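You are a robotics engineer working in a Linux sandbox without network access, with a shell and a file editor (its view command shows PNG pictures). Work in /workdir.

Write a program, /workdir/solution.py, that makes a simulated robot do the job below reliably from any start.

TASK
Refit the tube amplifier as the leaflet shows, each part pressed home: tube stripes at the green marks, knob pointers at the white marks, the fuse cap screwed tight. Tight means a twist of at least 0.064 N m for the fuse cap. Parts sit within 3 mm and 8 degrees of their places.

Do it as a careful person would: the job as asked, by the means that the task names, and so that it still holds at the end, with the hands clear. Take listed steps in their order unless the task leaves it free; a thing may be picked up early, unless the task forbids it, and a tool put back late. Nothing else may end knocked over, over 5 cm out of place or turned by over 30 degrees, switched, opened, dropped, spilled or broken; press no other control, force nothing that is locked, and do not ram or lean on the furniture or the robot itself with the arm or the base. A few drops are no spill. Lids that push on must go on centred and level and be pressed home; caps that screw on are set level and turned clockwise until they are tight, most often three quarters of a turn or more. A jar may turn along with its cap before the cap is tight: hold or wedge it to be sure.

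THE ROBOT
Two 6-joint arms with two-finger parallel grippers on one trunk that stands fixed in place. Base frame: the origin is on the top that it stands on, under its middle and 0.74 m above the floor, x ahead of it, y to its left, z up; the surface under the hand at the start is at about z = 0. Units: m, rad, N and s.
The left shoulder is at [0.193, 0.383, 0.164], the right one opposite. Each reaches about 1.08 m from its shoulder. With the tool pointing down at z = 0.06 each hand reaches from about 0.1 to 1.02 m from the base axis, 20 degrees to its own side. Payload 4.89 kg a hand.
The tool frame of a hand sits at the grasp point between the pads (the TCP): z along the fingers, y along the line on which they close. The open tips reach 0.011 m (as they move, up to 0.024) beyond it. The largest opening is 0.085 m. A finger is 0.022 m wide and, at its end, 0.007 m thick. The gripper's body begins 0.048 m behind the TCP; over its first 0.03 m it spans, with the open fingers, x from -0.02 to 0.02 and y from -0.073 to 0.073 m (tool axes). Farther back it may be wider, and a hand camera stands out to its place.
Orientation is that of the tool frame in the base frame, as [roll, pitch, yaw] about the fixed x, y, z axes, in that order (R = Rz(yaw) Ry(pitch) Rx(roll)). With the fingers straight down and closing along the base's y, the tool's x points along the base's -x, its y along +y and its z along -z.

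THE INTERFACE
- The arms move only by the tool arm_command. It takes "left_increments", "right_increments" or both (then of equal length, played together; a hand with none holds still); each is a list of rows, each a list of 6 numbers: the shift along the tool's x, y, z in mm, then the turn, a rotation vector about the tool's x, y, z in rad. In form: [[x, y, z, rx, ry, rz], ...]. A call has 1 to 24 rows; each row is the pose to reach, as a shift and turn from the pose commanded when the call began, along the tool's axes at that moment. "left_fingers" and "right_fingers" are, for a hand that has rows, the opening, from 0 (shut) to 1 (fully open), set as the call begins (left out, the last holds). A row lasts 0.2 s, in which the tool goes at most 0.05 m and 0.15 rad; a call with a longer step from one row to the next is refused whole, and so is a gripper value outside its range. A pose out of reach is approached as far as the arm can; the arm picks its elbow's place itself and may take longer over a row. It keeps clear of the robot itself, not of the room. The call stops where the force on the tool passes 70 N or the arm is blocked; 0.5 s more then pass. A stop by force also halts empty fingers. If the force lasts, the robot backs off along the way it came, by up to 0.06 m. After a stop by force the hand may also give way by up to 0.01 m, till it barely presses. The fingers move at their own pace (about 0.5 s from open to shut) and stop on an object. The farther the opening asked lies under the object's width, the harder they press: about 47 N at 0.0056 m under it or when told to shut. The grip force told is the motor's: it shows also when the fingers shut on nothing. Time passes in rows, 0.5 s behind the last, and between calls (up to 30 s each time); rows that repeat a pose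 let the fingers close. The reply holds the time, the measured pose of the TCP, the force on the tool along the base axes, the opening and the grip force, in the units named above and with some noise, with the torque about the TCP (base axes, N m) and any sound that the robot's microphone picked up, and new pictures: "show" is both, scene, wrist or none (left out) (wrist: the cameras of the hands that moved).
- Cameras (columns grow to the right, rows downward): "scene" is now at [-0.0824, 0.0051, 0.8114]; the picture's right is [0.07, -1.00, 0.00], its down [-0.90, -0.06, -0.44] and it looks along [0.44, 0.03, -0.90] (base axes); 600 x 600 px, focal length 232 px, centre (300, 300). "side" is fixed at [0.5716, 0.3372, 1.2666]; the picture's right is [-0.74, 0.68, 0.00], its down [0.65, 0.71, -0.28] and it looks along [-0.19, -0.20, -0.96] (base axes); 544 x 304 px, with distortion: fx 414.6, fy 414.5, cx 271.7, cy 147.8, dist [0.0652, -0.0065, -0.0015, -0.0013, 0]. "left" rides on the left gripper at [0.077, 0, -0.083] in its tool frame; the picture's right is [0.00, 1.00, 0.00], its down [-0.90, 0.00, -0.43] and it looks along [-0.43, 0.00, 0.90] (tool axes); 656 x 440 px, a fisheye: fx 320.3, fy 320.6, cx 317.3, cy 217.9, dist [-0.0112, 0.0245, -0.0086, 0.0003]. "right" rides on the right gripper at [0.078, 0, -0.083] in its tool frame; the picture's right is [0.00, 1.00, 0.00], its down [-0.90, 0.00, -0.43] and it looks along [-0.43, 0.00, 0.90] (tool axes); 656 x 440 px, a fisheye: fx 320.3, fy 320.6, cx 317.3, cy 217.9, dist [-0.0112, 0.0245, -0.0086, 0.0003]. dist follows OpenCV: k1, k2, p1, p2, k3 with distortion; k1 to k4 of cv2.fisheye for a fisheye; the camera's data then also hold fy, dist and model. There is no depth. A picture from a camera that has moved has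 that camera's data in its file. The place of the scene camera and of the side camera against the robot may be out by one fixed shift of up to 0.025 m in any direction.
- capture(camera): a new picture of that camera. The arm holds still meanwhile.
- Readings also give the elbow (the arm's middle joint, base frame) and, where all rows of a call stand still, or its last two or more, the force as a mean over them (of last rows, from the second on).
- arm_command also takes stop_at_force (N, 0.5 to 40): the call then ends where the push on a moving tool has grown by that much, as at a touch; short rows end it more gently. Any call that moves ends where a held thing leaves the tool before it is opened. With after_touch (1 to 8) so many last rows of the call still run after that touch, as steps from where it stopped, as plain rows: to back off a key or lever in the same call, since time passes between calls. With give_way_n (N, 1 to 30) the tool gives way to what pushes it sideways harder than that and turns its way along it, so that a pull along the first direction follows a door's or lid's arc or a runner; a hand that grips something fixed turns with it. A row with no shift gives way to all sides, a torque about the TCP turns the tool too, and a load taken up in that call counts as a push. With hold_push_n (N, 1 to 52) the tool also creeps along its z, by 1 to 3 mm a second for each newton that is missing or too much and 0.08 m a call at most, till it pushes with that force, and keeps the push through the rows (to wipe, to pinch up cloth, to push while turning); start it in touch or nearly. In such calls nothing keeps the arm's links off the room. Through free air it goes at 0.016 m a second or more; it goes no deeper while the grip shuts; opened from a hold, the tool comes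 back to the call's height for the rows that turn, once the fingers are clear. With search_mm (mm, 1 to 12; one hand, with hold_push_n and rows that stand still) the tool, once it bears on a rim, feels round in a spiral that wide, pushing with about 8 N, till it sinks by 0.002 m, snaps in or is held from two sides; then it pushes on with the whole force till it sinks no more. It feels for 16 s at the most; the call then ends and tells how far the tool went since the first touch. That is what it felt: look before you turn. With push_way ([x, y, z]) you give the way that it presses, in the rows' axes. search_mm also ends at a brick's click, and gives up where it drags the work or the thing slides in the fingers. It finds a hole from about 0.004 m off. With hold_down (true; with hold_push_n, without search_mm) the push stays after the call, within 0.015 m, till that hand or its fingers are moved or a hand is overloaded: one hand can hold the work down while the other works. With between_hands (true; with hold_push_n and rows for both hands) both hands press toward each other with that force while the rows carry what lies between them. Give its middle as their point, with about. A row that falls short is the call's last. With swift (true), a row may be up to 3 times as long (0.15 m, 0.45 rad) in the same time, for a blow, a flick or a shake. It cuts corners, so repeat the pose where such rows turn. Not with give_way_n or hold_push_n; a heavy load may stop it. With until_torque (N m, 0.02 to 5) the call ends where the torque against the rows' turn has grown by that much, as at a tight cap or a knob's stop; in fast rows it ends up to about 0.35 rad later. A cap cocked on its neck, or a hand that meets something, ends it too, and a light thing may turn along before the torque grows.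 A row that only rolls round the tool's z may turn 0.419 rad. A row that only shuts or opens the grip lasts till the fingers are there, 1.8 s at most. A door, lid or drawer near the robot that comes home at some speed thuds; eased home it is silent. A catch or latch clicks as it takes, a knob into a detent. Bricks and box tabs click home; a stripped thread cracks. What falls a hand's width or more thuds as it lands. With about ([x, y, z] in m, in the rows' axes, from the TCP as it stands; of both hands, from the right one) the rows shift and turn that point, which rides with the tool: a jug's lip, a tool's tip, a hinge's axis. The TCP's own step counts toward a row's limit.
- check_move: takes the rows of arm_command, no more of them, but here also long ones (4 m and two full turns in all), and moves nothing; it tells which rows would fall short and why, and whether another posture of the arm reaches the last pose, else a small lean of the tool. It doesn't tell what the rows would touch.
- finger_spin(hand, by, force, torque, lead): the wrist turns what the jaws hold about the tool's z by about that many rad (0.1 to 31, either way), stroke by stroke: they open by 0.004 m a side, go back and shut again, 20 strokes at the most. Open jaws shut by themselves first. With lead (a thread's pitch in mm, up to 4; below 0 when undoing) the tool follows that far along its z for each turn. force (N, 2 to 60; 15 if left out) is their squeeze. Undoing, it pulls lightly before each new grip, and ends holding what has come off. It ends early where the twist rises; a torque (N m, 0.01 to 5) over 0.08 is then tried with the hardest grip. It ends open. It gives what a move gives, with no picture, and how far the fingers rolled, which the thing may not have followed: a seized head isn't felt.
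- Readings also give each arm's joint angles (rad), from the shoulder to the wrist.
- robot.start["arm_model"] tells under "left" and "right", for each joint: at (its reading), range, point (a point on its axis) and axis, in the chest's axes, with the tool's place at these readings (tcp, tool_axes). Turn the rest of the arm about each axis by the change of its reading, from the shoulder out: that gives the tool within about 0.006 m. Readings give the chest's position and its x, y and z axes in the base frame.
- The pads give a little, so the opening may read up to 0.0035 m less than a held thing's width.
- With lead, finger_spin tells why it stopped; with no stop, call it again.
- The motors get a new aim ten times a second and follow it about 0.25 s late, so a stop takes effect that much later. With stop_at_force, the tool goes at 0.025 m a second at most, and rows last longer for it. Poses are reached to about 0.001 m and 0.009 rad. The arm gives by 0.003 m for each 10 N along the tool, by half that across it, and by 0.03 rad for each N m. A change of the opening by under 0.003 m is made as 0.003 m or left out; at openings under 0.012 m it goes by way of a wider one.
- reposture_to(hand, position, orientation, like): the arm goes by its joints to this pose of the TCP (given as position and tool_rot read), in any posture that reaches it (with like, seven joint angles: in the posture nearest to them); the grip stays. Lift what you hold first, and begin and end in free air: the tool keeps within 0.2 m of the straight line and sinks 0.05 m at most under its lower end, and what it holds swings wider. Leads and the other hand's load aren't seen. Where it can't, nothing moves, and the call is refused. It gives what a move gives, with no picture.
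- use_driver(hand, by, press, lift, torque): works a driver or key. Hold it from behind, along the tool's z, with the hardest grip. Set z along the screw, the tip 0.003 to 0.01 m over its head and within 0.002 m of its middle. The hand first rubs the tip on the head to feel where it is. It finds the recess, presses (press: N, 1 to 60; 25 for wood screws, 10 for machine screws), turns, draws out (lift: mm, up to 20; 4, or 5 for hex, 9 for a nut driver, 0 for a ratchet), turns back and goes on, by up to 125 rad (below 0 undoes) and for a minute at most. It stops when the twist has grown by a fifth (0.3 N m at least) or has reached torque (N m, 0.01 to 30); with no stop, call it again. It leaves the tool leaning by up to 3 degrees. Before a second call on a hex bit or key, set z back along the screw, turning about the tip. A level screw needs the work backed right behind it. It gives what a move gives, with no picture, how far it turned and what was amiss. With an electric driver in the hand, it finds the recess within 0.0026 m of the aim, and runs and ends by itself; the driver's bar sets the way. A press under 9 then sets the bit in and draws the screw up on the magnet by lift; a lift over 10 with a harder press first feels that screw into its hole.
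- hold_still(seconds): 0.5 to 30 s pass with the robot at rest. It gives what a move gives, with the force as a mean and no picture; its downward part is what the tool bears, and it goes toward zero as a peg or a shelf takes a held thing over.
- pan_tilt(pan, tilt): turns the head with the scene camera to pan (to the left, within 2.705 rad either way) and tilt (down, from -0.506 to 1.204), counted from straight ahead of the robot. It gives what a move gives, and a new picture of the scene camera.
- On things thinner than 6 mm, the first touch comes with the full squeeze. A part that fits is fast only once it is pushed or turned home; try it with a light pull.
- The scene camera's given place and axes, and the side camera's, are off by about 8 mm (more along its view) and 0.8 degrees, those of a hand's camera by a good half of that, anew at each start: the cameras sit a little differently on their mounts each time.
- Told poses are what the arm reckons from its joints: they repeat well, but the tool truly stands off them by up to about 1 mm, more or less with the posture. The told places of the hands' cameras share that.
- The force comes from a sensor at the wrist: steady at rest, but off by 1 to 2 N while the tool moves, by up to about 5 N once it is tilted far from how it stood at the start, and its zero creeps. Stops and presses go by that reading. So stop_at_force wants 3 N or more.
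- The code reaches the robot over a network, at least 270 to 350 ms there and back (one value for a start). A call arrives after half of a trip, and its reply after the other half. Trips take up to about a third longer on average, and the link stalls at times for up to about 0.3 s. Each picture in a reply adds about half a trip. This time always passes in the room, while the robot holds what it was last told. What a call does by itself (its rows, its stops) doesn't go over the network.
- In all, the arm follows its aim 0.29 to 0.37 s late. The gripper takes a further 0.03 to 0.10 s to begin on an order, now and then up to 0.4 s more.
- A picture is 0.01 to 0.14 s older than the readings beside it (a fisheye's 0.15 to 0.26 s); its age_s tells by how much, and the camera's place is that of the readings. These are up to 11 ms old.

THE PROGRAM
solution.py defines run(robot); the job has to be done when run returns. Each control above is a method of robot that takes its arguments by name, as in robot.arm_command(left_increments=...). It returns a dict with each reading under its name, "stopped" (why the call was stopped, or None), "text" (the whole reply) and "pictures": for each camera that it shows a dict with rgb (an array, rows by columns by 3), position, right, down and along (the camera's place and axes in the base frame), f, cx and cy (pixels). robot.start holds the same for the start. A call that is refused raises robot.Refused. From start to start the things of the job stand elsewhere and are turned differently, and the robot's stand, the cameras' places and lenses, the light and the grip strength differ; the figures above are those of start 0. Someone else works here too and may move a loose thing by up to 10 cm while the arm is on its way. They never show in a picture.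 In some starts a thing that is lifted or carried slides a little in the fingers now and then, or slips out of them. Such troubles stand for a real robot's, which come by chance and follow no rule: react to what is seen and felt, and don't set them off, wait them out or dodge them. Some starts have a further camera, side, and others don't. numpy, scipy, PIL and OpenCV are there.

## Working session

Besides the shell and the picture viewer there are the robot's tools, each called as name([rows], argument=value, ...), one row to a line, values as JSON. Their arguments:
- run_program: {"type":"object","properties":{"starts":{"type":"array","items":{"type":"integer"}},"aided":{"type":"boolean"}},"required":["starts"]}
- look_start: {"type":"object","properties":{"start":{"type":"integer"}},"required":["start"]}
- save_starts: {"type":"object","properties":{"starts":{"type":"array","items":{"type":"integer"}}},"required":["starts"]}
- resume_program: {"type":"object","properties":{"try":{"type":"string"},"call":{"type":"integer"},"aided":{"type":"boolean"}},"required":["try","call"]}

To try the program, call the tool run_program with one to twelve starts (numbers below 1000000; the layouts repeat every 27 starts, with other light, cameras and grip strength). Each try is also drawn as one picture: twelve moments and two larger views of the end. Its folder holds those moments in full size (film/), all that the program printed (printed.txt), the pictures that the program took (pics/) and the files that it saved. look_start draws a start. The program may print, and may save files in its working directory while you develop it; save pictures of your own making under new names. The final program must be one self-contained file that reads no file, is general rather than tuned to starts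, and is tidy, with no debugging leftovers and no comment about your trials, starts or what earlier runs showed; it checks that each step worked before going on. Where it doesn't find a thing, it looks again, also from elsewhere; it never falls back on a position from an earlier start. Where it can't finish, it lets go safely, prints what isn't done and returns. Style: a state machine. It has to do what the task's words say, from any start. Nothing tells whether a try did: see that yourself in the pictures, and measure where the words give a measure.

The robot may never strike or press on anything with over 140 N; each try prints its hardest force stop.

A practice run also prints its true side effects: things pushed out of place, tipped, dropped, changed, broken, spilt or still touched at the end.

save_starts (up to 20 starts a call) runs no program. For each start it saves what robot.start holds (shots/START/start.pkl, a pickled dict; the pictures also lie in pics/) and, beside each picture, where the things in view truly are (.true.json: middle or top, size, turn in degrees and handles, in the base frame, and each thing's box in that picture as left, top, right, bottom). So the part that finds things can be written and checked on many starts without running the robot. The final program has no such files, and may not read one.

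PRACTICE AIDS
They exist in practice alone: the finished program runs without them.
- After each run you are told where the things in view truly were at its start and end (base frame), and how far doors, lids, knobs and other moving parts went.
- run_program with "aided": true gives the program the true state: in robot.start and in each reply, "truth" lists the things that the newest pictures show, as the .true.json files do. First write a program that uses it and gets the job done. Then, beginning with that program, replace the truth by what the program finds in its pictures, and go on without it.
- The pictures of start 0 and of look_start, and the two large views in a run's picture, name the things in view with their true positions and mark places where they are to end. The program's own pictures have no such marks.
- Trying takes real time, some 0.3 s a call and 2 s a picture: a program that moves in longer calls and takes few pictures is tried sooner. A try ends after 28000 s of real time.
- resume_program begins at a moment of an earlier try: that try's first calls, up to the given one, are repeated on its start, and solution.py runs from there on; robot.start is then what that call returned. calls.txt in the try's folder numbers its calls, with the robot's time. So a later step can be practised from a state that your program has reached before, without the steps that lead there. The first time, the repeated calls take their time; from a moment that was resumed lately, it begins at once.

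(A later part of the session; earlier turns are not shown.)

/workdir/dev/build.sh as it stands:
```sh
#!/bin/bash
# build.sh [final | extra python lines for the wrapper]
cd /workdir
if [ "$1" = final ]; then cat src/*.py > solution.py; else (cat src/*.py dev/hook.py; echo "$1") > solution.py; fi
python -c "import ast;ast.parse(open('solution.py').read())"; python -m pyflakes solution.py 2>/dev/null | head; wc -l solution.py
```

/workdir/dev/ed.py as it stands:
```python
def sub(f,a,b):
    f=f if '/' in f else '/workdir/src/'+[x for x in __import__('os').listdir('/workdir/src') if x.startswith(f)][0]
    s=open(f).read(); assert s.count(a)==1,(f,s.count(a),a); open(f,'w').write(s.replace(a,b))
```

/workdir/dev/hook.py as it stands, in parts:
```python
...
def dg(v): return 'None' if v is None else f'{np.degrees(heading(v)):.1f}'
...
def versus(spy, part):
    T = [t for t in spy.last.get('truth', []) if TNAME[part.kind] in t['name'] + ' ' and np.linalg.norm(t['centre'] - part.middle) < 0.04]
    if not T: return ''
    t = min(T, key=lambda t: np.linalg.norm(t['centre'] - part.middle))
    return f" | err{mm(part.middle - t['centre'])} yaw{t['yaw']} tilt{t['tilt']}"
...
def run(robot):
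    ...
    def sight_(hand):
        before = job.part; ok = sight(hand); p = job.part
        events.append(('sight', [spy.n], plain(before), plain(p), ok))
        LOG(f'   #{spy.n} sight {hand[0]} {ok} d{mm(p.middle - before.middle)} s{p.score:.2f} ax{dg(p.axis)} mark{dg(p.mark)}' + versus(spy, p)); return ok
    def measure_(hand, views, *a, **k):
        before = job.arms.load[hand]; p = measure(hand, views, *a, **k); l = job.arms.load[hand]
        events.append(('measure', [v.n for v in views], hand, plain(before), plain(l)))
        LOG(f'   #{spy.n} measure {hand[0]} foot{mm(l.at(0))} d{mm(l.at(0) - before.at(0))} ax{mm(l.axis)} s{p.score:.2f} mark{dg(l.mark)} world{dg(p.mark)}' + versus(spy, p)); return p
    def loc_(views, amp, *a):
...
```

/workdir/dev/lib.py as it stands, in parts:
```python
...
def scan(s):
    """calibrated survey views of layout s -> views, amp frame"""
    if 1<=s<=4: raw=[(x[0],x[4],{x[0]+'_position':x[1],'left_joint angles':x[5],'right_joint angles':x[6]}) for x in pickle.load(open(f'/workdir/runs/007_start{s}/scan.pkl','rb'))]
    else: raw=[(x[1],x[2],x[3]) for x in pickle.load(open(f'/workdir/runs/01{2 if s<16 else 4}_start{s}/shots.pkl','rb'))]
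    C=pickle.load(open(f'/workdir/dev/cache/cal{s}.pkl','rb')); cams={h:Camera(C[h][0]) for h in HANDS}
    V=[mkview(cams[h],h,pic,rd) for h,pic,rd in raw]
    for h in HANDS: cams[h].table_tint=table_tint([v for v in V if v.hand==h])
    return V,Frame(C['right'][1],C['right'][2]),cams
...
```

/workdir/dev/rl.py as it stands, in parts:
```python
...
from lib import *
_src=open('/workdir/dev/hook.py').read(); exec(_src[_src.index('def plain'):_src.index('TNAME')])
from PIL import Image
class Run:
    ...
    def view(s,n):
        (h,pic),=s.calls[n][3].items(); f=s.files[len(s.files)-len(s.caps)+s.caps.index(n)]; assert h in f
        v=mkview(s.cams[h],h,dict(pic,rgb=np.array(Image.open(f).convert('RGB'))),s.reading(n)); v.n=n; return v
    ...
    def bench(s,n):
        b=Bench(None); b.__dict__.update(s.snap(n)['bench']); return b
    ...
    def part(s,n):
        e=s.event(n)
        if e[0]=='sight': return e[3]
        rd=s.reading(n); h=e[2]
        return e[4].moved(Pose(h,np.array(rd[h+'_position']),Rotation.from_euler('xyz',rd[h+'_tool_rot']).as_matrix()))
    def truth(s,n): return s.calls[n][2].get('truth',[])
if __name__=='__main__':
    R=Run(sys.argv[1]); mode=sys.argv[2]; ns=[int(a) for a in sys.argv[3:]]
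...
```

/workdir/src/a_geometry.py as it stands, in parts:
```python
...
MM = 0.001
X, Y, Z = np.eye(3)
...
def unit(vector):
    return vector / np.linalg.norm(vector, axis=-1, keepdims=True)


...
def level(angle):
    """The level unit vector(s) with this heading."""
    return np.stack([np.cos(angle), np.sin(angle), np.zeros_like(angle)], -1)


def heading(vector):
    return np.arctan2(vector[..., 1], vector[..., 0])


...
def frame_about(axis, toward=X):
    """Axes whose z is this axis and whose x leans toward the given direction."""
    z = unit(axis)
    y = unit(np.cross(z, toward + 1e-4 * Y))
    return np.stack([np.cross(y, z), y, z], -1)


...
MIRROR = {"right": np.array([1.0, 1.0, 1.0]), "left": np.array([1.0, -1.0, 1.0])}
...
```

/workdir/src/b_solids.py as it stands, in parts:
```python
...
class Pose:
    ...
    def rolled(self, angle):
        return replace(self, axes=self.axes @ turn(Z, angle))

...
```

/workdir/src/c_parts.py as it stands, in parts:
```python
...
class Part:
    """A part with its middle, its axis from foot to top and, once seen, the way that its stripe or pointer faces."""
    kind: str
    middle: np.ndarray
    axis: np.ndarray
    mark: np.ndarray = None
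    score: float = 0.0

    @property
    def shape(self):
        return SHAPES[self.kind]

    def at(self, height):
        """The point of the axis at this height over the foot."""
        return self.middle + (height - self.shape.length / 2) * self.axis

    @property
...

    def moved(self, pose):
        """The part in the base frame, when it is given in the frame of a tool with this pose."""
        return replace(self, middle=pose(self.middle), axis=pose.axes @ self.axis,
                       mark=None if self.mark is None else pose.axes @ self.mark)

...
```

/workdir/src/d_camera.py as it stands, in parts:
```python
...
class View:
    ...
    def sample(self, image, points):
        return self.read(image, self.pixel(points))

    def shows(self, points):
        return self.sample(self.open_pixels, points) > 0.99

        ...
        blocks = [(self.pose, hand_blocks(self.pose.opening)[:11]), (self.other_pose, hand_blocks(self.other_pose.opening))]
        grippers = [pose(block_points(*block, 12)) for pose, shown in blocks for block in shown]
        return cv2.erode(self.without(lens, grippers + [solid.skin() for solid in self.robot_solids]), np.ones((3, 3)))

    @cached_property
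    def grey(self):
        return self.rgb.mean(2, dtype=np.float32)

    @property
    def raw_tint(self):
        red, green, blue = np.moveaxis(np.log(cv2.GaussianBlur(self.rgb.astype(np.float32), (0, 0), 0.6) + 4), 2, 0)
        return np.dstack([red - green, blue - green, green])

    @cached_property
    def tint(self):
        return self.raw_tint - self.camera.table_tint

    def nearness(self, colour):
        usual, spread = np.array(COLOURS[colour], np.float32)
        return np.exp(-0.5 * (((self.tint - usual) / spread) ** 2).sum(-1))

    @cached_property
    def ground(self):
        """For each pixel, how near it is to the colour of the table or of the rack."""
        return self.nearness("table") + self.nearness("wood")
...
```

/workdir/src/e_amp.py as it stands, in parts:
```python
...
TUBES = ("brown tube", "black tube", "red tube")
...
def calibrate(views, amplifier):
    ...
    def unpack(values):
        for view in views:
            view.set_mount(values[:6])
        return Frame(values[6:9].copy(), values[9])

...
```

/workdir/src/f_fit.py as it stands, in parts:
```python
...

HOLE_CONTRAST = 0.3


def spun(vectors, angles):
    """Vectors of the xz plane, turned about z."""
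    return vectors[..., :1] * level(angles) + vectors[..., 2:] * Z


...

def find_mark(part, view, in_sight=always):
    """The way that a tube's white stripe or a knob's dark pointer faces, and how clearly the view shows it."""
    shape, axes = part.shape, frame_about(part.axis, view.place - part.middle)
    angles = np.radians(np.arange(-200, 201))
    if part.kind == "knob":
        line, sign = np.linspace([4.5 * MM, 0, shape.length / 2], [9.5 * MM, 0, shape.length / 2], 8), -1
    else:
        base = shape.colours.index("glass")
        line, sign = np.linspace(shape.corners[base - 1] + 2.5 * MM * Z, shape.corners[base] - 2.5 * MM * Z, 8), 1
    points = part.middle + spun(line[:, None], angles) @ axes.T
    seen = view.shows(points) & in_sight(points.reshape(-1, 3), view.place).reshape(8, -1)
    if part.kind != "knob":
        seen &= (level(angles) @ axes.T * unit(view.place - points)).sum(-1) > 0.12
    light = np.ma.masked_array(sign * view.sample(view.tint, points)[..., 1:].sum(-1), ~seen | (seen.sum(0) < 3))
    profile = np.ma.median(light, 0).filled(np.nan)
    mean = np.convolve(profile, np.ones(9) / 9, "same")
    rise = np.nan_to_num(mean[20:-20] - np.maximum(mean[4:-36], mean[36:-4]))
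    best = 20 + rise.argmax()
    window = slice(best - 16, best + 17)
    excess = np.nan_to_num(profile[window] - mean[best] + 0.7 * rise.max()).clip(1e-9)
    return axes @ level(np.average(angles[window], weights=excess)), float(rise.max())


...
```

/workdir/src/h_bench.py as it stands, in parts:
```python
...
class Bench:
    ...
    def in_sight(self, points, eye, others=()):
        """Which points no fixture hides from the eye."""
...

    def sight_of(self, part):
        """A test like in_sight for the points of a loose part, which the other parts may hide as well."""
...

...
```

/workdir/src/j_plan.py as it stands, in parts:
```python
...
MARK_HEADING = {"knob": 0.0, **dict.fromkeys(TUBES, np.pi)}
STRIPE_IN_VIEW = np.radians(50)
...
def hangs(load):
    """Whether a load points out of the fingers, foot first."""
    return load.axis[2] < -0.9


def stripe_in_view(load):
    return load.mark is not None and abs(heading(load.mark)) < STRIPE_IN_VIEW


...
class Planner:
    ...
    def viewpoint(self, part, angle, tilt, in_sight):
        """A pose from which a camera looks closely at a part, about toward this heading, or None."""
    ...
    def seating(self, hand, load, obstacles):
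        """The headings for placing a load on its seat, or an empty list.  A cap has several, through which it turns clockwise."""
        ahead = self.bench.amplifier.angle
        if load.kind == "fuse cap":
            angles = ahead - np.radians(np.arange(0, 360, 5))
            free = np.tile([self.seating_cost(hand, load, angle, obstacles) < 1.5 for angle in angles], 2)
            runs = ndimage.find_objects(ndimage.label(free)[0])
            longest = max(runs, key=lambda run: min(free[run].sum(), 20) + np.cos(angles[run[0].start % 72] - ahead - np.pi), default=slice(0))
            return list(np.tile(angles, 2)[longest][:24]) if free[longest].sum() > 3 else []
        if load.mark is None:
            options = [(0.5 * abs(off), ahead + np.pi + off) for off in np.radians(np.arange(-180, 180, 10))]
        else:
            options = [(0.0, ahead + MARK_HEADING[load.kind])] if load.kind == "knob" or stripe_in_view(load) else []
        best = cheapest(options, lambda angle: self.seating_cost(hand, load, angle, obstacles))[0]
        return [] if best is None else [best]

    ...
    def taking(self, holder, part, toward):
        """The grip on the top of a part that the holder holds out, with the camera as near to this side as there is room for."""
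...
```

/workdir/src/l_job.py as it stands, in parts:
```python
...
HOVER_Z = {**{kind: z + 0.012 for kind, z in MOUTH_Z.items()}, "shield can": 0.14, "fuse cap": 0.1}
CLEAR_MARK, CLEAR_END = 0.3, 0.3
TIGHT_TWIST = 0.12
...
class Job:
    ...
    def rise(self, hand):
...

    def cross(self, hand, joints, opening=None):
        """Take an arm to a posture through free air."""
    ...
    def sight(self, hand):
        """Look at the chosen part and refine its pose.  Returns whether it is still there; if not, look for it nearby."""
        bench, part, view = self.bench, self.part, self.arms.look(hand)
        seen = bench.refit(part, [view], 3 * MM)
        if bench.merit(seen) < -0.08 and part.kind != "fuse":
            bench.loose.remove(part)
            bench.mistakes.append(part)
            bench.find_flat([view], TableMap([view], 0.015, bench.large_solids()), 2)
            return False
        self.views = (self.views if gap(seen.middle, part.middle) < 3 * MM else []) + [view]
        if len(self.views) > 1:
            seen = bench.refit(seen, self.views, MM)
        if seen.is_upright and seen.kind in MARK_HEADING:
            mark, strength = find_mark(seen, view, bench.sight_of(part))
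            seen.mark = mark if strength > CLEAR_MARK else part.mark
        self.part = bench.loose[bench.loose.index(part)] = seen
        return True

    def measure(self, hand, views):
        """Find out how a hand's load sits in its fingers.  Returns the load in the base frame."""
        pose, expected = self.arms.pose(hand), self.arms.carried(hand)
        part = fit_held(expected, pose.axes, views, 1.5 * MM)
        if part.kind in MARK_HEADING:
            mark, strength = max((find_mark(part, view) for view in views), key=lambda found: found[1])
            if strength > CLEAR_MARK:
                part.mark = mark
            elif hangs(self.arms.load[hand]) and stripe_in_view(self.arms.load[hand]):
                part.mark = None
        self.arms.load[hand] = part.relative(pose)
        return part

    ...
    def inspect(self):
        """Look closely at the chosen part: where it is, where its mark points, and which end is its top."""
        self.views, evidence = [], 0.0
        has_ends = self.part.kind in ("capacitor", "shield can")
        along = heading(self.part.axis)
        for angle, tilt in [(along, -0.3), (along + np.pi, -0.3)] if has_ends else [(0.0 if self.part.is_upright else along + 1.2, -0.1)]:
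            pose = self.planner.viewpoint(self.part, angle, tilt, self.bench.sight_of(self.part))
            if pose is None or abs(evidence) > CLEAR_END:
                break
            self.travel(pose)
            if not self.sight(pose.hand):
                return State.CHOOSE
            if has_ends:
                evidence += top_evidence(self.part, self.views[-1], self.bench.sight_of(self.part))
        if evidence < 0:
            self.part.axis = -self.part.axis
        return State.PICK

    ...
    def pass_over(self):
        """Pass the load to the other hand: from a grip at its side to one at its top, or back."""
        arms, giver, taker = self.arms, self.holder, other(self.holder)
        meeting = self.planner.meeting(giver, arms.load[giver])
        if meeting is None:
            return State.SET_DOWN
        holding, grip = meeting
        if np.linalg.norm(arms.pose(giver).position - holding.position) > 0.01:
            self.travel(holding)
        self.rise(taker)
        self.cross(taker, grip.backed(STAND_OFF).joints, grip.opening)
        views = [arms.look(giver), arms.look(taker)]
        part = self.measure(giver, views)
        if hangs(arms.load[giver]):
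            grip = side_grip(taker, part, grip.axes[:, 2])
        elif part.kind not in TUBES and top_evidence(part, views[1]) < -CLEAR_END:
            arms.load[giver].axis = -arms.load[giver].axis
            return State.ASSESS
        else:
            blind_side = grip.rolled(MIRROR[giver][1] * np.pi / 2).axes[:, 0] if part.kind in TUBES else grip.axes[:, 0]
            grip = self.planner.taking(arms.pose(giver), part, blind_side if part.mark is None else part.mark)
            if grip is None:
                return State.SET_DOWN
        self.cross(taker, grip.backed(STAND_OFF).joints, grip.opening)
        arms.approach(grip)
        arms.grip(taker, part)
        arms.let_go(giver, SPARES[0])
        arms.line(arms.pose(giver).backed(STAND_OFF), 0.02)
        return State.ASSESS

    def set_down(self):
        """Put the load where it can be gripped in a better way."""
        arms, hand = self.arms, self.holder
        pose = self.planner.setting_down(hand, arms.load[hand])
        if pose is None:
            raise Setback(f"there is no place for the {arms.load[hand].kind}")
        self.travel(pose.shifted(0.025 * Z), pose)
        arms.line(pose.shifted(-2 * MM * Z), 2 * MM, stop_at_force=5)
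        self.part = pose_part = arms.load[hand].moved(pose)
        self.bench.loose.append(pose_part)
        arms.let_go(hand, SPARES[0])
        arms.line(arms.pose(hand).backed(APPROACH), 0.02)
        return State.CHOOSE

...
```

View /workdir/v/a.png

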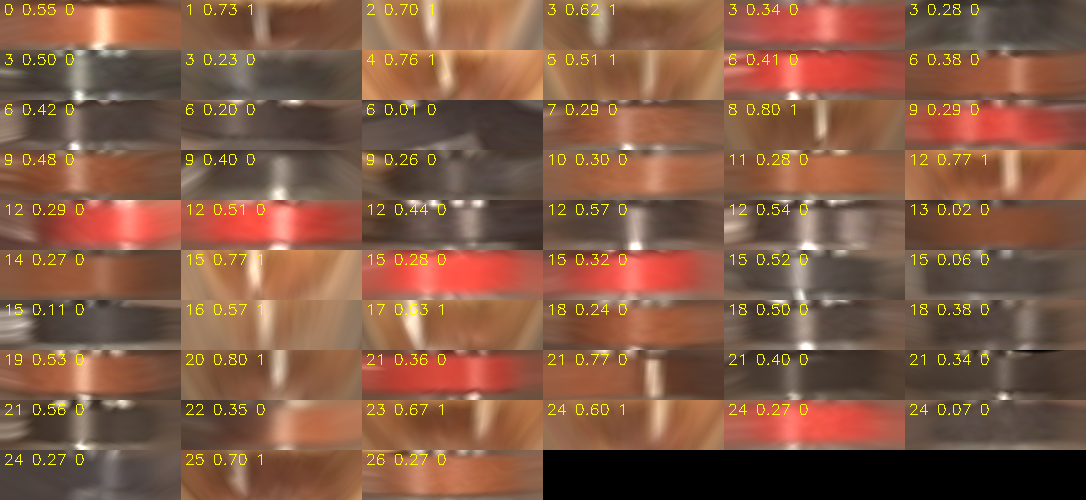

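```bash
cd /workdir/dev && cat > t23.py <<'EOF'
from rl import *
# collect stripe profiles: (layout, kind, upright, distance, angle of true stripe or None, profile)
def profile(part,view,in_sight=always):
    shape, axes = part.shape, frame_about(part.axis, view.place - part.middle)
    angles = np.radians(np.arange(-200, 201)); base = shape.colours.index("glass")
    line = np.linspace(shape.corners[base - 1] + 2.5 * MM * Z, shape.corners[base] - 2.5 * MM * Z, 8)
    points = part.middle + spun(line[:, None], angles) @ axes.T
    seen = view.shows(points) & in_sight(points.reshape(-1, 3), view.place).reshape(8, -1)
    seen &= (level(angles) @ axes.T * unit(view.place - points)).sum(-1) > 0.12
    light = np.ma.masked_array(view.sample(view.tint, points)[..., 1:].sum(-1), ~seen | (seen.sum(0) < 3))
    return np.ma.median(light, 0).filled(np.nan),axes
def one(s):
    b=bench(s); V,_,_=scan(s); T=truth(s); out=[]
    for p in b.loose:
        if p.kind not in TUBES: continue
        t=min(T,key=lambda t:np.linalg.norm(t['centre']-p.middle))
        W=sorted([v for v in V if v.shows(p.at(0.022)[None])[0]],key=lambda v:np.linalg.norm(v.place-p.middle))[:5]
        for v in W:
            f,A=profile(p,v,b.sight_of(p))
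            if np.isfinite(f).sum()<30: continue
            if p.is_upright: d=level(np.radians(t['yaw']-90))
            else: d=np.cross(Z,p.axis)
            out.append((s,p.kind,p.is_upright,np.linalg.norm(v.place-p.at(0.022)),np.degrees(heading(d@A)),f,np.degrees(heading(Z@A))))
    return out
if __name__=='__main__':
    from multiprocessing import Pool
    D=sum(Pool(2).map(one,range(27),1),[]); pickle.dump(D,open('cache/stripes.pkl','wb'))
    R=Run('017_start0'); f,_=profile(R.part(63),R.view(62)); k=np.nanargmax(f); print((f[k-24:k+25:2]-f[k]).round(2))
EOF
python t23.py; cat > tmp.py <<'EOF'
import pickle,numpy as np
np.set_printoptions(suppress=True,linewidth=200)
D=pickle.load(open('cache/stripes.pkl','rb'))
for kind in ('brown tube','black tube','red tube'):
  for up in (True,False):
    rows=[]
    for s,k,u,d,a,f,top in D:
        if k!=kind or u!=up or d>0.42: continue
        if up:
            if abs(a)>50: continue
            c=int(round(a))+200; c=c-8+np.argmax(np.nan_to_num(f[c-8:c+9],nan=-9))
        else:
            c=int(round(top))+200; w=np.nan_to_num(f[c-50:c+51],nan=-9); c=c-50+np.argmax(w)
        r=f[c-24:c+25:2]-f[c]
        if len(r)==25 and np.isfinite(r).all() and r[[4,20]].max()<-0.3: rows.append(r)
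    print(kind,up,len(rows)); print(np.median(rows,0).round(2))
EOF
python tmp.py
```

```text
[-0.9  -0.83 -0.78 -0.73 -0.68 -0.6  -0.49 -0.39 -0.28 -0.19 -0.09 -0.03  0.   -0.02 -0.08 -0.18 -0.3  -0.43 -0.55 -0.65 -0.74 -0.84 -0.93 -0.99 -1.07]
brown tube True 10
[-0.81 -0.82 -0.81 -0.8  -0.77 -0.75 -0.66 -0.55 -0.42 -0.26 -0.12 -0.04  0.   -0.04 -0.14 -0.28 -0.44 -0.59 -0.71 -0.82 -0.84 -0.83 -0.82 -0.81 -0.79]
brown tube False 2
[-0.44 -0.42 -0.41 -0.4  -0.37 -0.33 -0.29 -0.23 -0.17 -0.1  -0.05 -0.01  0.   -0.01 -0.04 -0.09 -0.15 -0.21 -0.28 -0.34 -0.39 -0.42 -0.45 -0.48 -0.5 ]
black tube True 28
[-0.65 -0.66 -0.68 -0.7  -0.66 -0.62 -0.58 -0.46 -0.33 -0.2  -0.11 -0.03  0.   -0.02 -0.09 -0.19 -0.3  -0.46 -0.6  -0.7  -0.76 -0.78 -0.79 -0.78 -0.77]
black tube False 16
[-0.66 -0.63 -0.6  -0.57 -0.51 -0.44 -0.36 -0.27 -0.19 -0.11 -0.05 -0.02  0.   -0.01 -0.05 -0.12 -0.19 -0.28 -0.38 -0.44 -0.49 -0.54 -0.58 -0.61 -0.63]
red tube True 15
[-0.47 -0.48 -0.51 -0.51 -0.51 -0.5  -0.43 -0.35 -0.26 -0.14 -0.07 -0.02  0.   -0.02 -0.06 -0.13 -0.21 -0.32 -0.42 -0.5  -0.56 -0.57 -0.58 -0.59 -0.59]
red tube False 20
[-0.49 -0.48 -0.46 -0.43 -0.4  -0.36 -0.29 -0.22 -0.15 -0.09 -0.04 -0.01  0.   -0.01 -0.04 -0.1  -0.16 -0.23 -0.3  -0.37 -0.45 -0.5  -0.54 -0.57 -0.59]
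```

```bash
cd /workdir && cp -r src bak/src_1228_2000 && cat > /tmp/e.py <<'EOF'
import sys; sys.path.insert(0,'/workdir/dev')
from ed import sub
sub('c','''    """A part with its middle, its axis from foot to top and, once seen, the way that its stripe or pointer faces."""''',
'''    """A part with its middle and its axis from foot to top.

    mark is the way that its stripe or pointer faces, once seen; blank lists the ways in which it was not found."""''')
sub('c','''    score: float = 0.0

''','''    blank: np.ndarray = field(default_factory=lambda: np.zeros((0, 3)))
    score: float = 0.0

''')
sub('c','''    def moved(self, pose):''','''    @property
    def marked_side(self):
        """The way that the mark faces, or else the side that has been looked at least."""
        if self.mark is not None:
            return self.mark
        sides = level(np.radians(np.arange(0, 360, 10))) @ frame_about(self.axis).T
        return sides[np.exp(5 * sides @ self.blank.T).sum(1).argmin()]

    def moved(self, pose):''')
sub('c','''axis=pose.axes @ self.axis,
''','''axis=pose.axes @ self.axis, blank=self.blank @ pose.axes.T,
''')
sub('f','''HOLE_CONTRAST = 0.3
''','''HOLE_CONTRAST, MARK_CONTRAST = 0.3, 0.3
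''')
sub('f','''def find_mark(part, view, in_sight=always):
    """The way that a tube's white stripe or a knob's dark pointer faces, and how clearly the view shows it."""
''','''def read_mark(part, view, in_sight=always):
    """The part with what this view shows of a tube's white stripe or a knob's dark pointer.

    Where a tube's base mirrors the lamps overhead it tells nothing, since a glint looks much like a stripe."""
''')
sub('f','''    points = part.middle + spun(line[:, None], angles) @ axes.T
''','''    points, sides = part.middle + spun(line[:, None], angles) @ axes.T, level(angles) @ axes.T
''')
sub('f','''        seen &= (level(angles) @ axes.T * unit(view.place - points)).sum(-1) > 0.12
''','''        rays = unit(view.place - points)
        slant = (sides * rays).sum(-1)
        seen &= (slant > 0.12) & (2 * slant * sides[:, 2] - rays[..., 2] < 0.3)
''')
sub('f','''    rise = np.nan_to_num(mean[20:-20] - np.maximum(mean[4:-36], mean[36:-4]))
    best = 20 + rise.argmax()
    window = slice(best - 16, best + 17)
    excess = np.nan_to_num(profile[window] - mean[best] + 0.7 * rise.max()).clip(1e-9)
    return axes @ level(np.average(angles[window], weights=excess)), float(rise.max())
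''','''    rise = mean[20:-20] - np.maximum(mean[4:-36], mean[36:-4])
    if not (rise > MARK_CONTRAST).any():
        blank = sides[20:-20][np.isfinite(rise)][5:-5:5]
        refuted = part.mark is not None and (blank @ part.mark > 0.97).sum() > 4
        return replace(part, mark=None if refuted else part.mark, blank=np.vstack([part.blank, blank]))
    best = 20 + np.nanargmax(rise)
    window = slice(best - 16, best + 17)
    excess = np.nan_to_num(profile[window] - mean[best] + 0.7 * np.nanmax(rise)).clip(1e-9)
    return replace(part, mark=axes @ level(np.average(angles[window], weights=excess)))
''')
sub('j','''        if load.mark is None:
            options = [(0.5''','''        if load.kind not in MARK_HEADING:
            options = [(0.5''')
sub('j','''            options = [(0.0, ahead + MARK_HEADING[load.kind])] if load.kind == "knob" or stripe_in_view(load) else []''',
'''            options = [(0.0, ahead + MARK_HEADING[load.kind])] if mark_in_view(load) else []''')
sub('j','''def stripe_in_view(load):
    return load.mark is not None and abs(heading(load.mark)) < STRIPE_IN_VIEW''','''def mark_in_view(load):
    """Whether the hand's camera sees the mark of a hanging load."""
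    return load.mark is not None and (load.kind == "knob" or abs(heading(load.mark)) < STRIPE_IN_VIEW)''')
sub('l','''        if seen.is_upright and seen.kind in MARK_HEADING:
            mark, strength = find_mark(seen, view, bench.sight_of(part))
            seen.mark = mark if strength > CLEAR_MARK else part.mark
''','''        if seen.kind in MARK_HEADING:
            seen = read_mark(seen, view, bench.sight_of(part))
''')
sub('l','''            mark, strength = max((find_mark(part, view) for view in views), key=lambda found: found[1])
            if strength > CLEAR_MARK:
                part.mark = mark
            elif hangs(self.arms.load[hand]) and stripe_in_view(self.arms.load[hand]):
                part.mark = None
''','''            for view in views:
                part = read_mark(part, view)
''')
sub('l','CLEAR_MARK, CLEAR_END = 0.3, 0.3','CLEAR_END = 0.3')
sub('l','''            blind_side = grip.rolled(MIRROR[giver][1] * np.pi / 2).axes[:, 0] if part.kind in TUBES else grip.axes[:, 0]
            grip = self.planner.taking(arms.pose(giver), part, blind_side if part.mark is None else part.mark)
''','''            grip = self.planner.taking(arms.pose(giver), part, part.marked_side if part.kind in TUBES else grip.axes[:, 0])
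''')
sub('l','''        has_ends = self.part.kind in ("capacitor", "shield can")
        along = heading(self.part.axis)
        for angle, tilt in [(along, -0.3), (along + np.pi, -0.3)] if has_ends else [(0.0 if self.part.is_upright else along + 1.2, -0.1)]:
            pose = self.planner.viewpoint(self.part, angle, tilt, self.bench.sight_of(self.part))
            if pose is None or abs(evidence) > CLEAR_END:
                break
''','''        has_ends = self.part.kind in ("capacitor", "shield can")
        if self.part.is_upright:
            ways = [(0.0, -0.1)] + [(angle, -0.2) for angle in (2.1, -2.1) if self.part.kind in TUBES]
        else:
            ways = [(heading(self.part.axis) + angle, -0.3) for angle in ((0, np.pi) if has_ends else (np.pi / 2, -np.pi / 2))]
        for angle, tilt in ways:
            pose = self.planner.viewpoint(self.part, angle, tilt, self.bench.sight_of(self.part))
            if pose is None or abs(evidence) > CLEAR_END or (self.views and self.part.mark is not None):
                break
''')
sub('l','''        self.part = pose_part = arms.load[hand].moved(pose)
        self.bench.loose.append(pose_part)
''','''        self.bench.loose.append(arms.load[hand].moved(pose))
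''')
# hook: log the mark's contrast
sub('/workdir/dev/hook.py',"mark{dg(l.mark)} world{dg(p.mark)}'","mark{None if l.mark is None else l.mark.round(2)} world{dg(p.mark)}'")
sub('/workdir/dev/hook.py',"mark{dg(p.mark)}' + versus(spy, p)); return ok","mark{dg(p.mark)}{'' if p.mark is None else f' z{p.mark[2]:.2f}'}' + versus(spy, p)); return ok")
EOF
python /tmp/e.py; grep -n "find_mark\|stripe_in_view" -r src dev/*.py | cut -c1-120; sed -n 1,200p dev/dry.py
```

```text
dev/t17.py:13:                w,st=find_mark(m,v,b.in_sight); t=yaw+(np.pi/2 if k=='knob' else -np.pi/2)
from lib import *
import lib
from multiprocessing import Pool
class Fake:
    class Refused(Exception): pass
    def __init__(s,layout):
        st=pickle.load(open(f'/workdir/shots/{layout}/start.pkl','rb')) if os.path.exists(f'/workdir/shots/{layout}/start.pkl') else pickle.load(open('/workdir/shots/0/start.pkl','rb'))
        s.start={k:v for k,v in st.items() if k!='pictures'}; s.r=dict(s.start); s.t=0; s.n=0; s.turned=0; s.log=[]; s.worst={}
    def reply(s,text='',stopped=None): s.n+=1; s.t+=0.9; return dict(s.r,text=text,stopped=stopped,pictures={})
    def capture(s,camera): s.t+=1; return s.reply()
    def arm_command(s,**kw):
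        h='left' if 'left_increments' in kw else 'right'; job=s.job; p0=job.arms.pose(h); rows=np.array(kw[h+'_increments']); prev=np.zeros(6); text=''; stopped=None
        assert 1<=len(rows)<=24
        if h+'_fingers' in kw:
            w=kw[h+'_fingers']*0.085
            if w==0 and s.state!='NUDGE':
                part=job.arms.carried(other(h)) if job.arms.load[other(h)] else (job.part if s.state=='PICK' else standing('fuse cap',p0.position,0.07))
                w=grip_width(part.relative(p0))
            s.r[h+'_grip_width']=w
        obst=Obstacles(job.planner.solids(job.part if s.state in('PICK','NUDGE') else None)+job.arms.solids(other(h))[:12]); q0=p0.joints
        for r in rows:
            if np.linalg.norm(r[:3]-prev[:3])>50 or np.linalg.norm(rotvec(turn(prev[3:],1).T@turn(r[3:],1)))>0.15: s.log.append(f'LONG ROW in {s.state}')
            s.t+=max(0.2,np.linalg.norm(r[:3]-prev[:3])/25 if 'stop_at_force' in kw else 0); prev=r
            p=Pose(h,p0(r[:3]*MM),p0.axes@turn(r[3:],1),s.r[h+'_grip_width'])
            if p.joints is None: s.log.append(f'no ik {s.state} {p.position.round(3)}'); continue
            if q0 is not None and np.abs(p.joints-q0).max()>0.6: s.log.append(f'joint jump {s.state} {(p.joints-q0).round(2)}')
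            q0=p.joints
            room=min(obst.room(p.points(12),0.02),obst.link_room(h,p.joints,0.02)[0]+LINK_MARGIN)
            if room<0.0005: s.log.append(f'TOUCH {s.state} {job.kind} {h} {room*1000:.0f} {p.position.round(3)}')
            s.r[h+'_position'],s.r[h+'_tool_rot'],s.r[h+'_joint angles']=p.position,Rotation.from_matrix(p.axes).as_euler('xyz'),np.insert(p.joints,2,0)
        s.r[h+'_wrist_torque']=[0,0,0.0]
        if 'hold_push_n' in kw and s.state=='PRESS': text='heard: snap'
        if 'until_torque' in kw:
            s.turned+=np.ptp(job.angles)
            if s.turned>13: stopped='torque'; s.r[h+'_wrist_torque']=[0,0,0.3]; s.log.append(f'arc {np.degrees(job.angles[0]):.0f}..{np.degrees(job.angles[-1]):.0f}') if np.ptp(job.angles)<0.5 else 0
        return s.reply(text,stopped)
def one(layout):
    t0=time.process_time(); F=Fake(layout); job=F.job=Job(F); B=bench(layout); rnd=np.random.default_rng(layout); seq=[]
    for p in B.loose:
        if p.kind=='knob': p.mark=level(rnd.uniform(-3.14,3.14))
        if p.kind in TUBES and p.is_upright: p.mark=level(np.pi+rnd.uniform(-.78,.78))
    while B.missing('knob'): B.loose.append(standing('knob',(0.2,-0.1),0))
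    job.arms.look=lambda h:F.capture(h); job.calibrate=lambda v:setattr(job.bench,'amplifier',B.amplifier); job.find_amplifier_again=lambda v:0
    job.bench.survey=lambda v:job.bench.__dict__.update({k:getattr(B,k) for k in('rack','leaflet','top','bare','loose')})
    def sight(h): job.views=[0]; return True
    def measure(h,v):
        l=job.arms.load[h]
        if l.kind in TUBES and l.mark is None and rnd.random()<0.8: l.mark=frame_about(l.axis)@level(rnd.uniform(-3.14,3.14))
        return job.arms.carried(h)
    job.sight,job.measure=sight,measure; lib.locate=lambda v,a,*_:(a,5); lib.top_evidence=lambda *a:1.0; lib.print=lambda x:F.log.append(f'[{job.kind}] '+x)
    step=job.step
    def st(x): F.state=x.name; seq.append(x.name); return step(x)
    job.step=st; job.run()
    out=list(dict.fromkeys(x for x in F.log if 'refitted' not in x))
    print(layout,f'cpu{time.process_time()-t0:.0f} t{F.t:.0f} n{F.n}',{k:seq.count(k) for k in('PASS_OVER','NUDGE','SET_DOWN','RECOVER') if k in seq},out[:7],len(out) if len(out)>7 else '',flush=True)
if __name__=='__main__':
    L=[int(a) for a in sys.argv[1:]] or range(27)
    one(L[0]) if len(L)==1 else Pool(2).map(one,L,1)
```

```bash
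cd /workdir && dev/build.sh
```

```text
2166 solution.py
```

run_program(starts=[0,1,3,5,7,9], aided=true)

```text
start 0: the program ran to its end; ended at 798 s after 362 calls; force stops 0; side effects: none; picture: runs/018_start0/film.png
truly, at the start (base frame, m): cartridge fuse middle [0.25, 0.322, 0.02], turned -98.0 degrees; brown based tube middle [0.563, 0.341, 0.02], turned 46.0 degrees; blue capacitor middle [0.514, -0.219, 0.015], turned 169.0 degrees; blue capacitor middle [0.535, 0.003, 0.015], turned 180.0 degrees; black based tube middle [0.399, 0.435, 0.055], turned -128.0 degrees; black based tube middle [0.381, 0.305, 0.055], turned -86.0 degrees; black based tube middle [0.325, 0.379, 0.055], turned -63.0 degrees; black based tube middle [0.268, 0.453, 0.055], turned -113.0 degrees; red based tube middle [0.333, 0.444, 0.042], turned -73.0 degrees; shield can middle [0.528, -0.299, 0.019], turned -165.0 degrees; red based tube middle [0.316, 0.313, 0.042], turned -133.0 degrees; shield can middle [0.422, -0.219, 0.019], turned -78.0 degrees; red based tube middle [0.259, 0.388, 0.042], turned -90.0 degrees; shield can middle [0.528, -0.452, 0.019], turned 146.0 degrees; pointer knob middle [0.215, -0.161, 0.01], turned 94.0 degrees; pointer knob middle [0.086, -0.162, 0.01], turned -51.0 degrees
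truly, at the end (base frame, m): brown based tube middle [0.422, 0.05, 0.116], turned -89.0 degrees; blue capacitor middle [0.107, 0.139, 0.03], turned -57.0 degrees; blue capacitor middle [0.429, 0.108, 0.087], turned 50.0 degrees; black based tube middle [0.399, 0.435, 0.055], turned -128.0 degrees; black based tube middle [0.381, 0.305, 0.055], turned -86.0 degrees; black based tube middle [0.325, 0.379, 0.055], turned -63.0 degrees; black based tube middle [0.268, 0.453, 0.055], turned -113.0 degrees; red based tube middle [0.333, 0.444, 0.042], turned -73.0 degrees; shield can middle [0.528, -0.299, 0.019], turned -165.0 degrees; red based tube middle [0.316, 0.313, 0.042], turned -133.0 degrees; shield can middle [0.422, -0.219, 0.019], turned -78.0 degrees; red based tube middle [0.259, 0.388, 0.042], turned -90.0 degrees; shield can middle [0.528, -0.452, 0.019], turned 146.0 degrees; pointer knob middle [0.215, -0.161, 0.01], turned 94.0 degrees; pointer knob middle [0.086, -0.162, 0.01], turned -51.0 degrees; pointer knob middle [0.119, -0.276, 0.01], turned 127.0 degrees

start 1: the program ran to its end; ended at 2533 s after 1077 calls; force stops 0; side effects: none; picture: runs/018_start1/film.png
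truly, at the start (base frame, m): cartridge fuse middle [0.361, 0.369, 0.02], turned -113.0 degrees; brown based tube middle [0.508, 0.379, 0.065], turned -93.0 degrees; blue capacitor middle [0.132, -0.303, 0.015], turned 173.0 degrees; blue capacitor middle [0.448, -0.204, 0.015], turned -156.0 degrees; black based tube middle [0.533, 0.44, 0.055], turned -143.0 degrees; black based tube middle [0.483, 0.318, 0.055], turned -101.0 degrees; black based tube middle [0.447, 0.404, 0.055], turned -78.0 degrees; black based tube middle [0.254, 0.437, 0.015], turned 24.0 degrees; red based tube middle [0.472, 0.465, 0.042], turned -88.0 degrees; shield can middle [0.511, -0.059, 0.019], turned 125.0 degrees; red based tube middle [0.422, 0.343, 0.042], turned -148.0 degrees; shield can middle [0.556, -0.266, 0.019], turned 62.0 degrees; red based tube middle [0.267, 0.355, 0.014], turned 98.0 degrees; shield can middle [0.419, -0.303, 0.019], turned -28.0 degrees; pointer knob middle [0.256, -0.156, 0.01], turned -81.0 degrees; pointer knob middle [0.279, -0.362, 0.01], turned 169.0 degrees
truly, at the end (base frame, m): brown based tube middle [0.422, 0.05, 0.116], turned -90.0 degrees; blue capacitor middle [0.428, -0.008, 0.086], turned -59.0 degrees; blue capacitor middle [0.428, 0.107, 0.087], turned -60.0 degrees; black based tube middle [0.354, 0.098, 0.106], turned -92.0 degrees; black based tube middle [0.353, 0.002, 0.106], turned -93.0 degrees; black based tube middle [0.353, -0.066, 0.106], turned -90.0 degrees; black based tube middle [0.354, 0.166, 0.106], turned -89.0 degrees; red based tube middle [0.303, -0.032, 0.093], turned -91.0 degrees; shield can middle [0.304, 0.05, 0.097], turned 0.0 degrees; red based tube middle [0.304, 0.05, 0.093], turned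 -93.0 degrees; shield can middle [0.303, -0.032, 0.097], turned 1.0 degrees; red based tube middle [0.304, 0.132, 0.093], turned -90.0 degrees; shield can middle [0.304, 0.132, 0.097], turned 0.0 degrees; pointer knob middle [0.256, 0.091, 0.069], turned -88.0 degrees; pointer knob middle [0.255, 0.009, 0.069], turned -89.0 degrees; pointer knob middle [0.255, -0.074, 0.069], turned -90.0 degrees

start 3: the program ran to its end; ended at 675 s after 313 calls; force stops 0; side effects: valve can2 is still touched; picture: runs/018_start3/film.png
truly, at the start (base frame, m): cartridge fuse middle [0.22, 0.245, 0.02], turned -98.0 degrees; brown based tube middle [0.359, 0.293, 0.065], turned -78.0 degrees; blue capacitor middle [0.418, -0.387, 0.015], turned 161.0 degrees; blue capacitor middle [0.471, -0.241, 0.015], turned -98.0 degrees; black based tube middle [0.525, 0.327, 0.015], turned 170.0 degrees; black based tube middle [0.484, 0.279, 0.015], turned -141.0 degrees; black based tube middle [0.294, 0.302, 0.055], turned -63.0 degrees; black based tube middle [0.279, 0.496, 0.015], turned 42.0 degrees; red based tube middle [0.478, 0.479, 0.014], turned 41.0 degrees; shield can middle [0.517, 0.019, 0.019], turned -140.0 degrees; red based tube middle [0.285, 0.237, 0.042], turned -133.0 degrees; shield can middle [0.617, -0.37, 0.019], turned -79.0 degrees; red based tube middle [0.229, 0.311, 0.042], turned -90.0 degrees; shield can middle [0.563, -0.482, 0.019], turned -127.0 degrees; pointer knob middle [0.189, -0.112, 0.01], turned 49.0 degrees; pointer knob middle [0.196, -0.326, 0.01], turned 2.0 degrees
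truly, at the end (base frame, m): brown based tube middle [0.422, 0.0, 0.116], turned -91.0 degrees; blue capacitor middle [0.427, 0.058, 0.087], turned 50.0 degrees; blue capacitor middle [0.402, 0.635, 0.403], turned 54.0 degrees; black based tube middle [0.525, 0.327, 0.015], turned 170.0 degrees; black based tube middle [0.484, 0.279, 0.015], turned -141.0 degrees; black based tube middle [0.294, 0.302, 0.055], turned -63.0 degrees; black based tube middle [0.279, 0.496, 0.015], turned 42.0 degrees; red based tube middle [0.478, 0.479, 0.014], turned 41.0 degrees; shield can middle [0.517, 0.019, 0.019], turned -140.0 degrees; red based tube middle [0.285, 0.237, 0.042], turned -133.0 degrees; shield can middle [0.617, -0.37, 0.019], turned -79.0 degrees; red based tube middle [0.229, 0.311, 0.042], turned -90.0 degrees; shield can middle [0.563, -0.482, 0.019], turned -127.0 degrees; pointer knob middle [0.189, -0.112, 0.01], turned 49.0 degrees; pointer knob middle [0.196, -0.326, 0.01], turned 2.0 degrees; pointer knob middle [0.239, -0.233, 0.01], turned 177.0 degrees

start 5: the program ran to its end; ended at 1525 s after 680 calls; force stops 0; side effects: none; picture: runs/018_start5/film.png
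truly, at the start (base frame, m): cartridge fuse middle [0.244, 0.283, 0.02], turned -85.0 degrees; brown based tube middle [0.37, 0.359, 0.065], turned -65.0 degrees; blue capacitor middle [0.405, -0.183, 0.015], turned 109.0 degrees; blue capacitor middle [0.645, -0.235, 0.015], turned 101.0 degrees; black based tube middle [0.49, 0.446, 0.015], turned -19.0 degrees; black based tube middle [0.376, 0.293, 0.055], turned -73.0 degrees; black based tube middle [0.305, 0.354, 0.055], turned -50.0 degrees; black based tube middle [0.268, 0.526, 0.015], turned 122.0 degrees; red based tube middle [0.379, 0.544, 0.014], turned 42.0 degrees; shield can middle [0.519, -0.284, 0.019], turned -140.0 degrees; red based tube middle [0.31, 0.288, 0.042], turned -120.0 degrees; shield can middle [0.558, -0.206, 0.019], turned 177.0 degrees; red based tube middle [0.239, 0.349, 0.042], turned -77.0 degrees; shield can middle [0.491, -0.422, 0.019], turned -24.0 degrees; pointer knob middle [0.201, -0.035, 0.01], turned 85.0 degrees; pointer knob middle [0.341, -0.186, 0.01], turned 168.0 degrees
truly, at the end (base frame, m):

start 7: the program ran to its end; ended at 736 s after 356 calls; force stops 0; side effects: none; picture: runs/018_start7/film.png
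truly, at the start (base frame, m): cartridge fuse middle [0.247, 0.294, 0.02], turned -99.0 degrees; brown based tube middle [0.541, 0.28, 0.02], turned -126.0 degrees; blue capacitor middle [0.379, -0.376, 0.015], turned -55.0 degrees; blue capacitor middle [0.412, -0.197, 0.015], turned 38.0 degrees; black based tube middle [0.571, 0.44, 0.015], turned 145.0 degrees; black based tube middle [0.378, 0.273, 0.055], turned -87.0 degrees; black based tube middle [0.323, 0.349, 0.055], turned -64.0 degrees; black based tube middle [0.325, 0.522, 0.015], turned 119.0 degrees; red based tube middle [0.333, 0.414, 0.042], turned -74.0 degrees; shield can middle [0.592, -0.434, 0.019], turned 31.0 degrees; red based tube middle [0.312, 0.284, 0.042], turned -134.0 degrees; shield can middle [0.515, -0.24, 0.019], turned 119.0 degrees; red based tube middle [0.258, 0.359, 0.042], turned -91.0 degrees; shield can middle [0.481, -0.408, 0.019], turned -88.0 degrees; pointer knob middle [0.243, -0.188, 0.01], turned 103.0 degrees; pointer knob middle [0.118, -0.165, 0.01], turned 41.0 degrees
truly, at the end (base frame, m): brown based tube middle [0.422, 0.05, 0.116], turned -88.0 degrees; blue capacitor middle [0.429, 0.108, 0.086], turned 50.0 degrees; blue capacitor middle [0.104, 0.139, 0.03], turned 2.0 degrees; black based tube middle [0.571, 0.44, 0.015], turned 145.0 degrees; black based tube middle [0.378, 0.273, 0.055], turned -87.0 degrees; black based tube middle [0.323, 0.349, 0.055], turned -64.0 degrees; black based tube middle [0.325, 0.522, 0.015], turned 119.0 degrees; red based tube middle [0.333, 0.414, 0.042], turned -74.0 degrees; shield can middle [0.592, -0.434, 0.019], turned 31.0 degrees; red based tube middle [0.312, 0.284, 0.042], turned -134.0 degrees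; shield can middle [0.515, -0.24, 0.019], turned 119.0 degrees; red based tube middle [0.258, 0.359, 0.042], turned -91.0 degrees; shield can middle [0.481, -0.408, 0.019], turned -88.0 degrees; pointer knob middle [0.243, -0.188, 0.01], turned 103.0 degrees; pointer knob middle [0.118, -0.165, 0.01], turned 41.0 degrees; pointer knob middle [0.164, -0.231, 0.01], turned 123.0 degrees

start 9: the program ran to its end; ended at 808 s after 350 calls; force stops 0; side effects: none; picture: runs/018_start9/film.png
truly, at the start (base frame, m): cartridge fuse middle [0.284, 0.299, 0.02], turned -90.0 degrees; brown based tube middle [0.563, 0.393, 0.02], turned -123.0 degrees; blue capacitor middle [0.42, -0.182, 0.015], turned -35.0 degrees; blue capacitor middle [0.478, -0.271, 0.015], turned -123.0 degrees; black based tube middle [0.472, 0.547, 0.015], turned -161.0 degrees; black based tube middle [0.474, 0.292, 0.015], turned 155.0 degrees; black based tube middle [0.35, 0.365, 0.055], turned -55.0 degrees; black based tube middle [0.284, 0.431, 0.055], turned -105.0 degrees; red based tube middle [0.337, 0.496, 0.014], turned 84.0 degrees; shield can middle [0.078, -0.24, 0.019], turned 29.0 degrees; red based tube middle [0.35, 0.299, 0.042], turned -125.0 degrees; shield can middle [0.468, -0.46, 0.019], turned 36.0 degrees; red based tube middle [0.284, 0.365, 0.042], turned -82.0 degrees; shield can middle [0.646, -0.204, 0.019], turned 40.0 degrees; pointer knob middle [0.188, -0.092, 0.01], turned 165.0 degrees; pointer knob middle [0.25, -0.315, 0.01], turned 178.0 degrees
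truly, at the end (base frame, m): brown based tube middle [0.422, 0.05, 0.116], turned -89.0 degrees; blue capacitor middle [0.42, -0.182, 0.015], turned -35.0 degrees; blue capacitor middle [0.104, 0.14, 0.03], turned -7.0 degrees; black based tube middle [0.472, 0.547, 0.015], turned -161.0 degrees; black based tube middle [0.474, 0.292, 0.015], turned 155.0 degrees; black based tube middle [0.35, 0.365, 0.055], turned -55.0 degrees; black based tube middle [0.284, 0.431, 0.055], turned -105.0 degrees; red based tube middle [0.337, 0.496, 0.014], turned 84.0 degrees; shield can middle [0.078, -0.24, 0.019], turned 29.0 degrees; red based tube middle [0.35, 0.299, 0.042], turned -125.0 degrees; shield can middle [0.468, -0.46, 0.019], turned 36.0 degrees; red based tube middle [0.284, 0.365, 0.042], turned -82.0 degrees; shield can middle [0.646, -0.204, 0.019], turned 40.0 degrees; pointer knob middle [0.188, -0.092, 0.01], turned 165.0 degrees; pointer knob middle [0.25, -0.315, 0.01], turned 178.0 degrees; pointer knob middle [0.358, -0.424, 0.01], turned -56.0 degrees
```

```bash
cd /workdir
for s in 0 1 3 5 7 9; do echo == $s; grep -n '!!' runs/018_start$s/log.txt | cut -d: -f2- | cut -c1-150 | sort | uniq -c | sort -rn | head -8; done
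```

```text
== 0
     11 !! Setback: the capacitor did not snap home.
      2 !! Setback: the left hand touched something on its way.
      1 !! Not fitted: capacitor, black tube, black tube, black tube, black tube, red tube, red tube, red tube, shield can, shield can, shield can, fuse, fuse
== 1
      1 !! The amplifier is refitted.
      1 !! Setback: the right arm fell short of [ 0.181 -0.291  0.12 ].
      1 !! Setback: the right arm fell short of [ 0.057 -0.265  0.157].
== 3
      9 !! Setback: the capacitor did not snap home.
      4 !! Setback: there is no place for the capacitor.
      1 !! Not fitted: capacitor, black tube, black tube, black tube, black tube, red tube, red tube, red tube, shield can, shield can, shield can, fuse, fuse
== 5
     16 !! Setback: the left hand touched something on its way.
      1 !! Setback: the left arm refused a move: row 1 steps farther than a row can; nothing moved.
      1 !! Setback: the left arm fell short of [0.253 0.544 0.092].
      1 !! Not fitted: shield can, shield can, fuse, fuse cap, knob, knob, knob, knob.
== 7
     14 !! Setback: the right hand touched something on its way.
      4 !! Setback: the capacitor did not snap home.
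      1 !! Not fitted: capacitor, black tube, black tube, black tube, black tube, red tube, red tube, red tube, shield can, shield can, shield can, fuse, fuse
== 9
      8 !! Setback: the capacitor did not snap home.
      5 !! Setback: the capacitor did not go into its seat.
      1 !! Not fitted: capacitor, capacitor, black tube, black tube, black tube, black tube, red tube, red tube, red tube, shield can, shield can, shield can,
```

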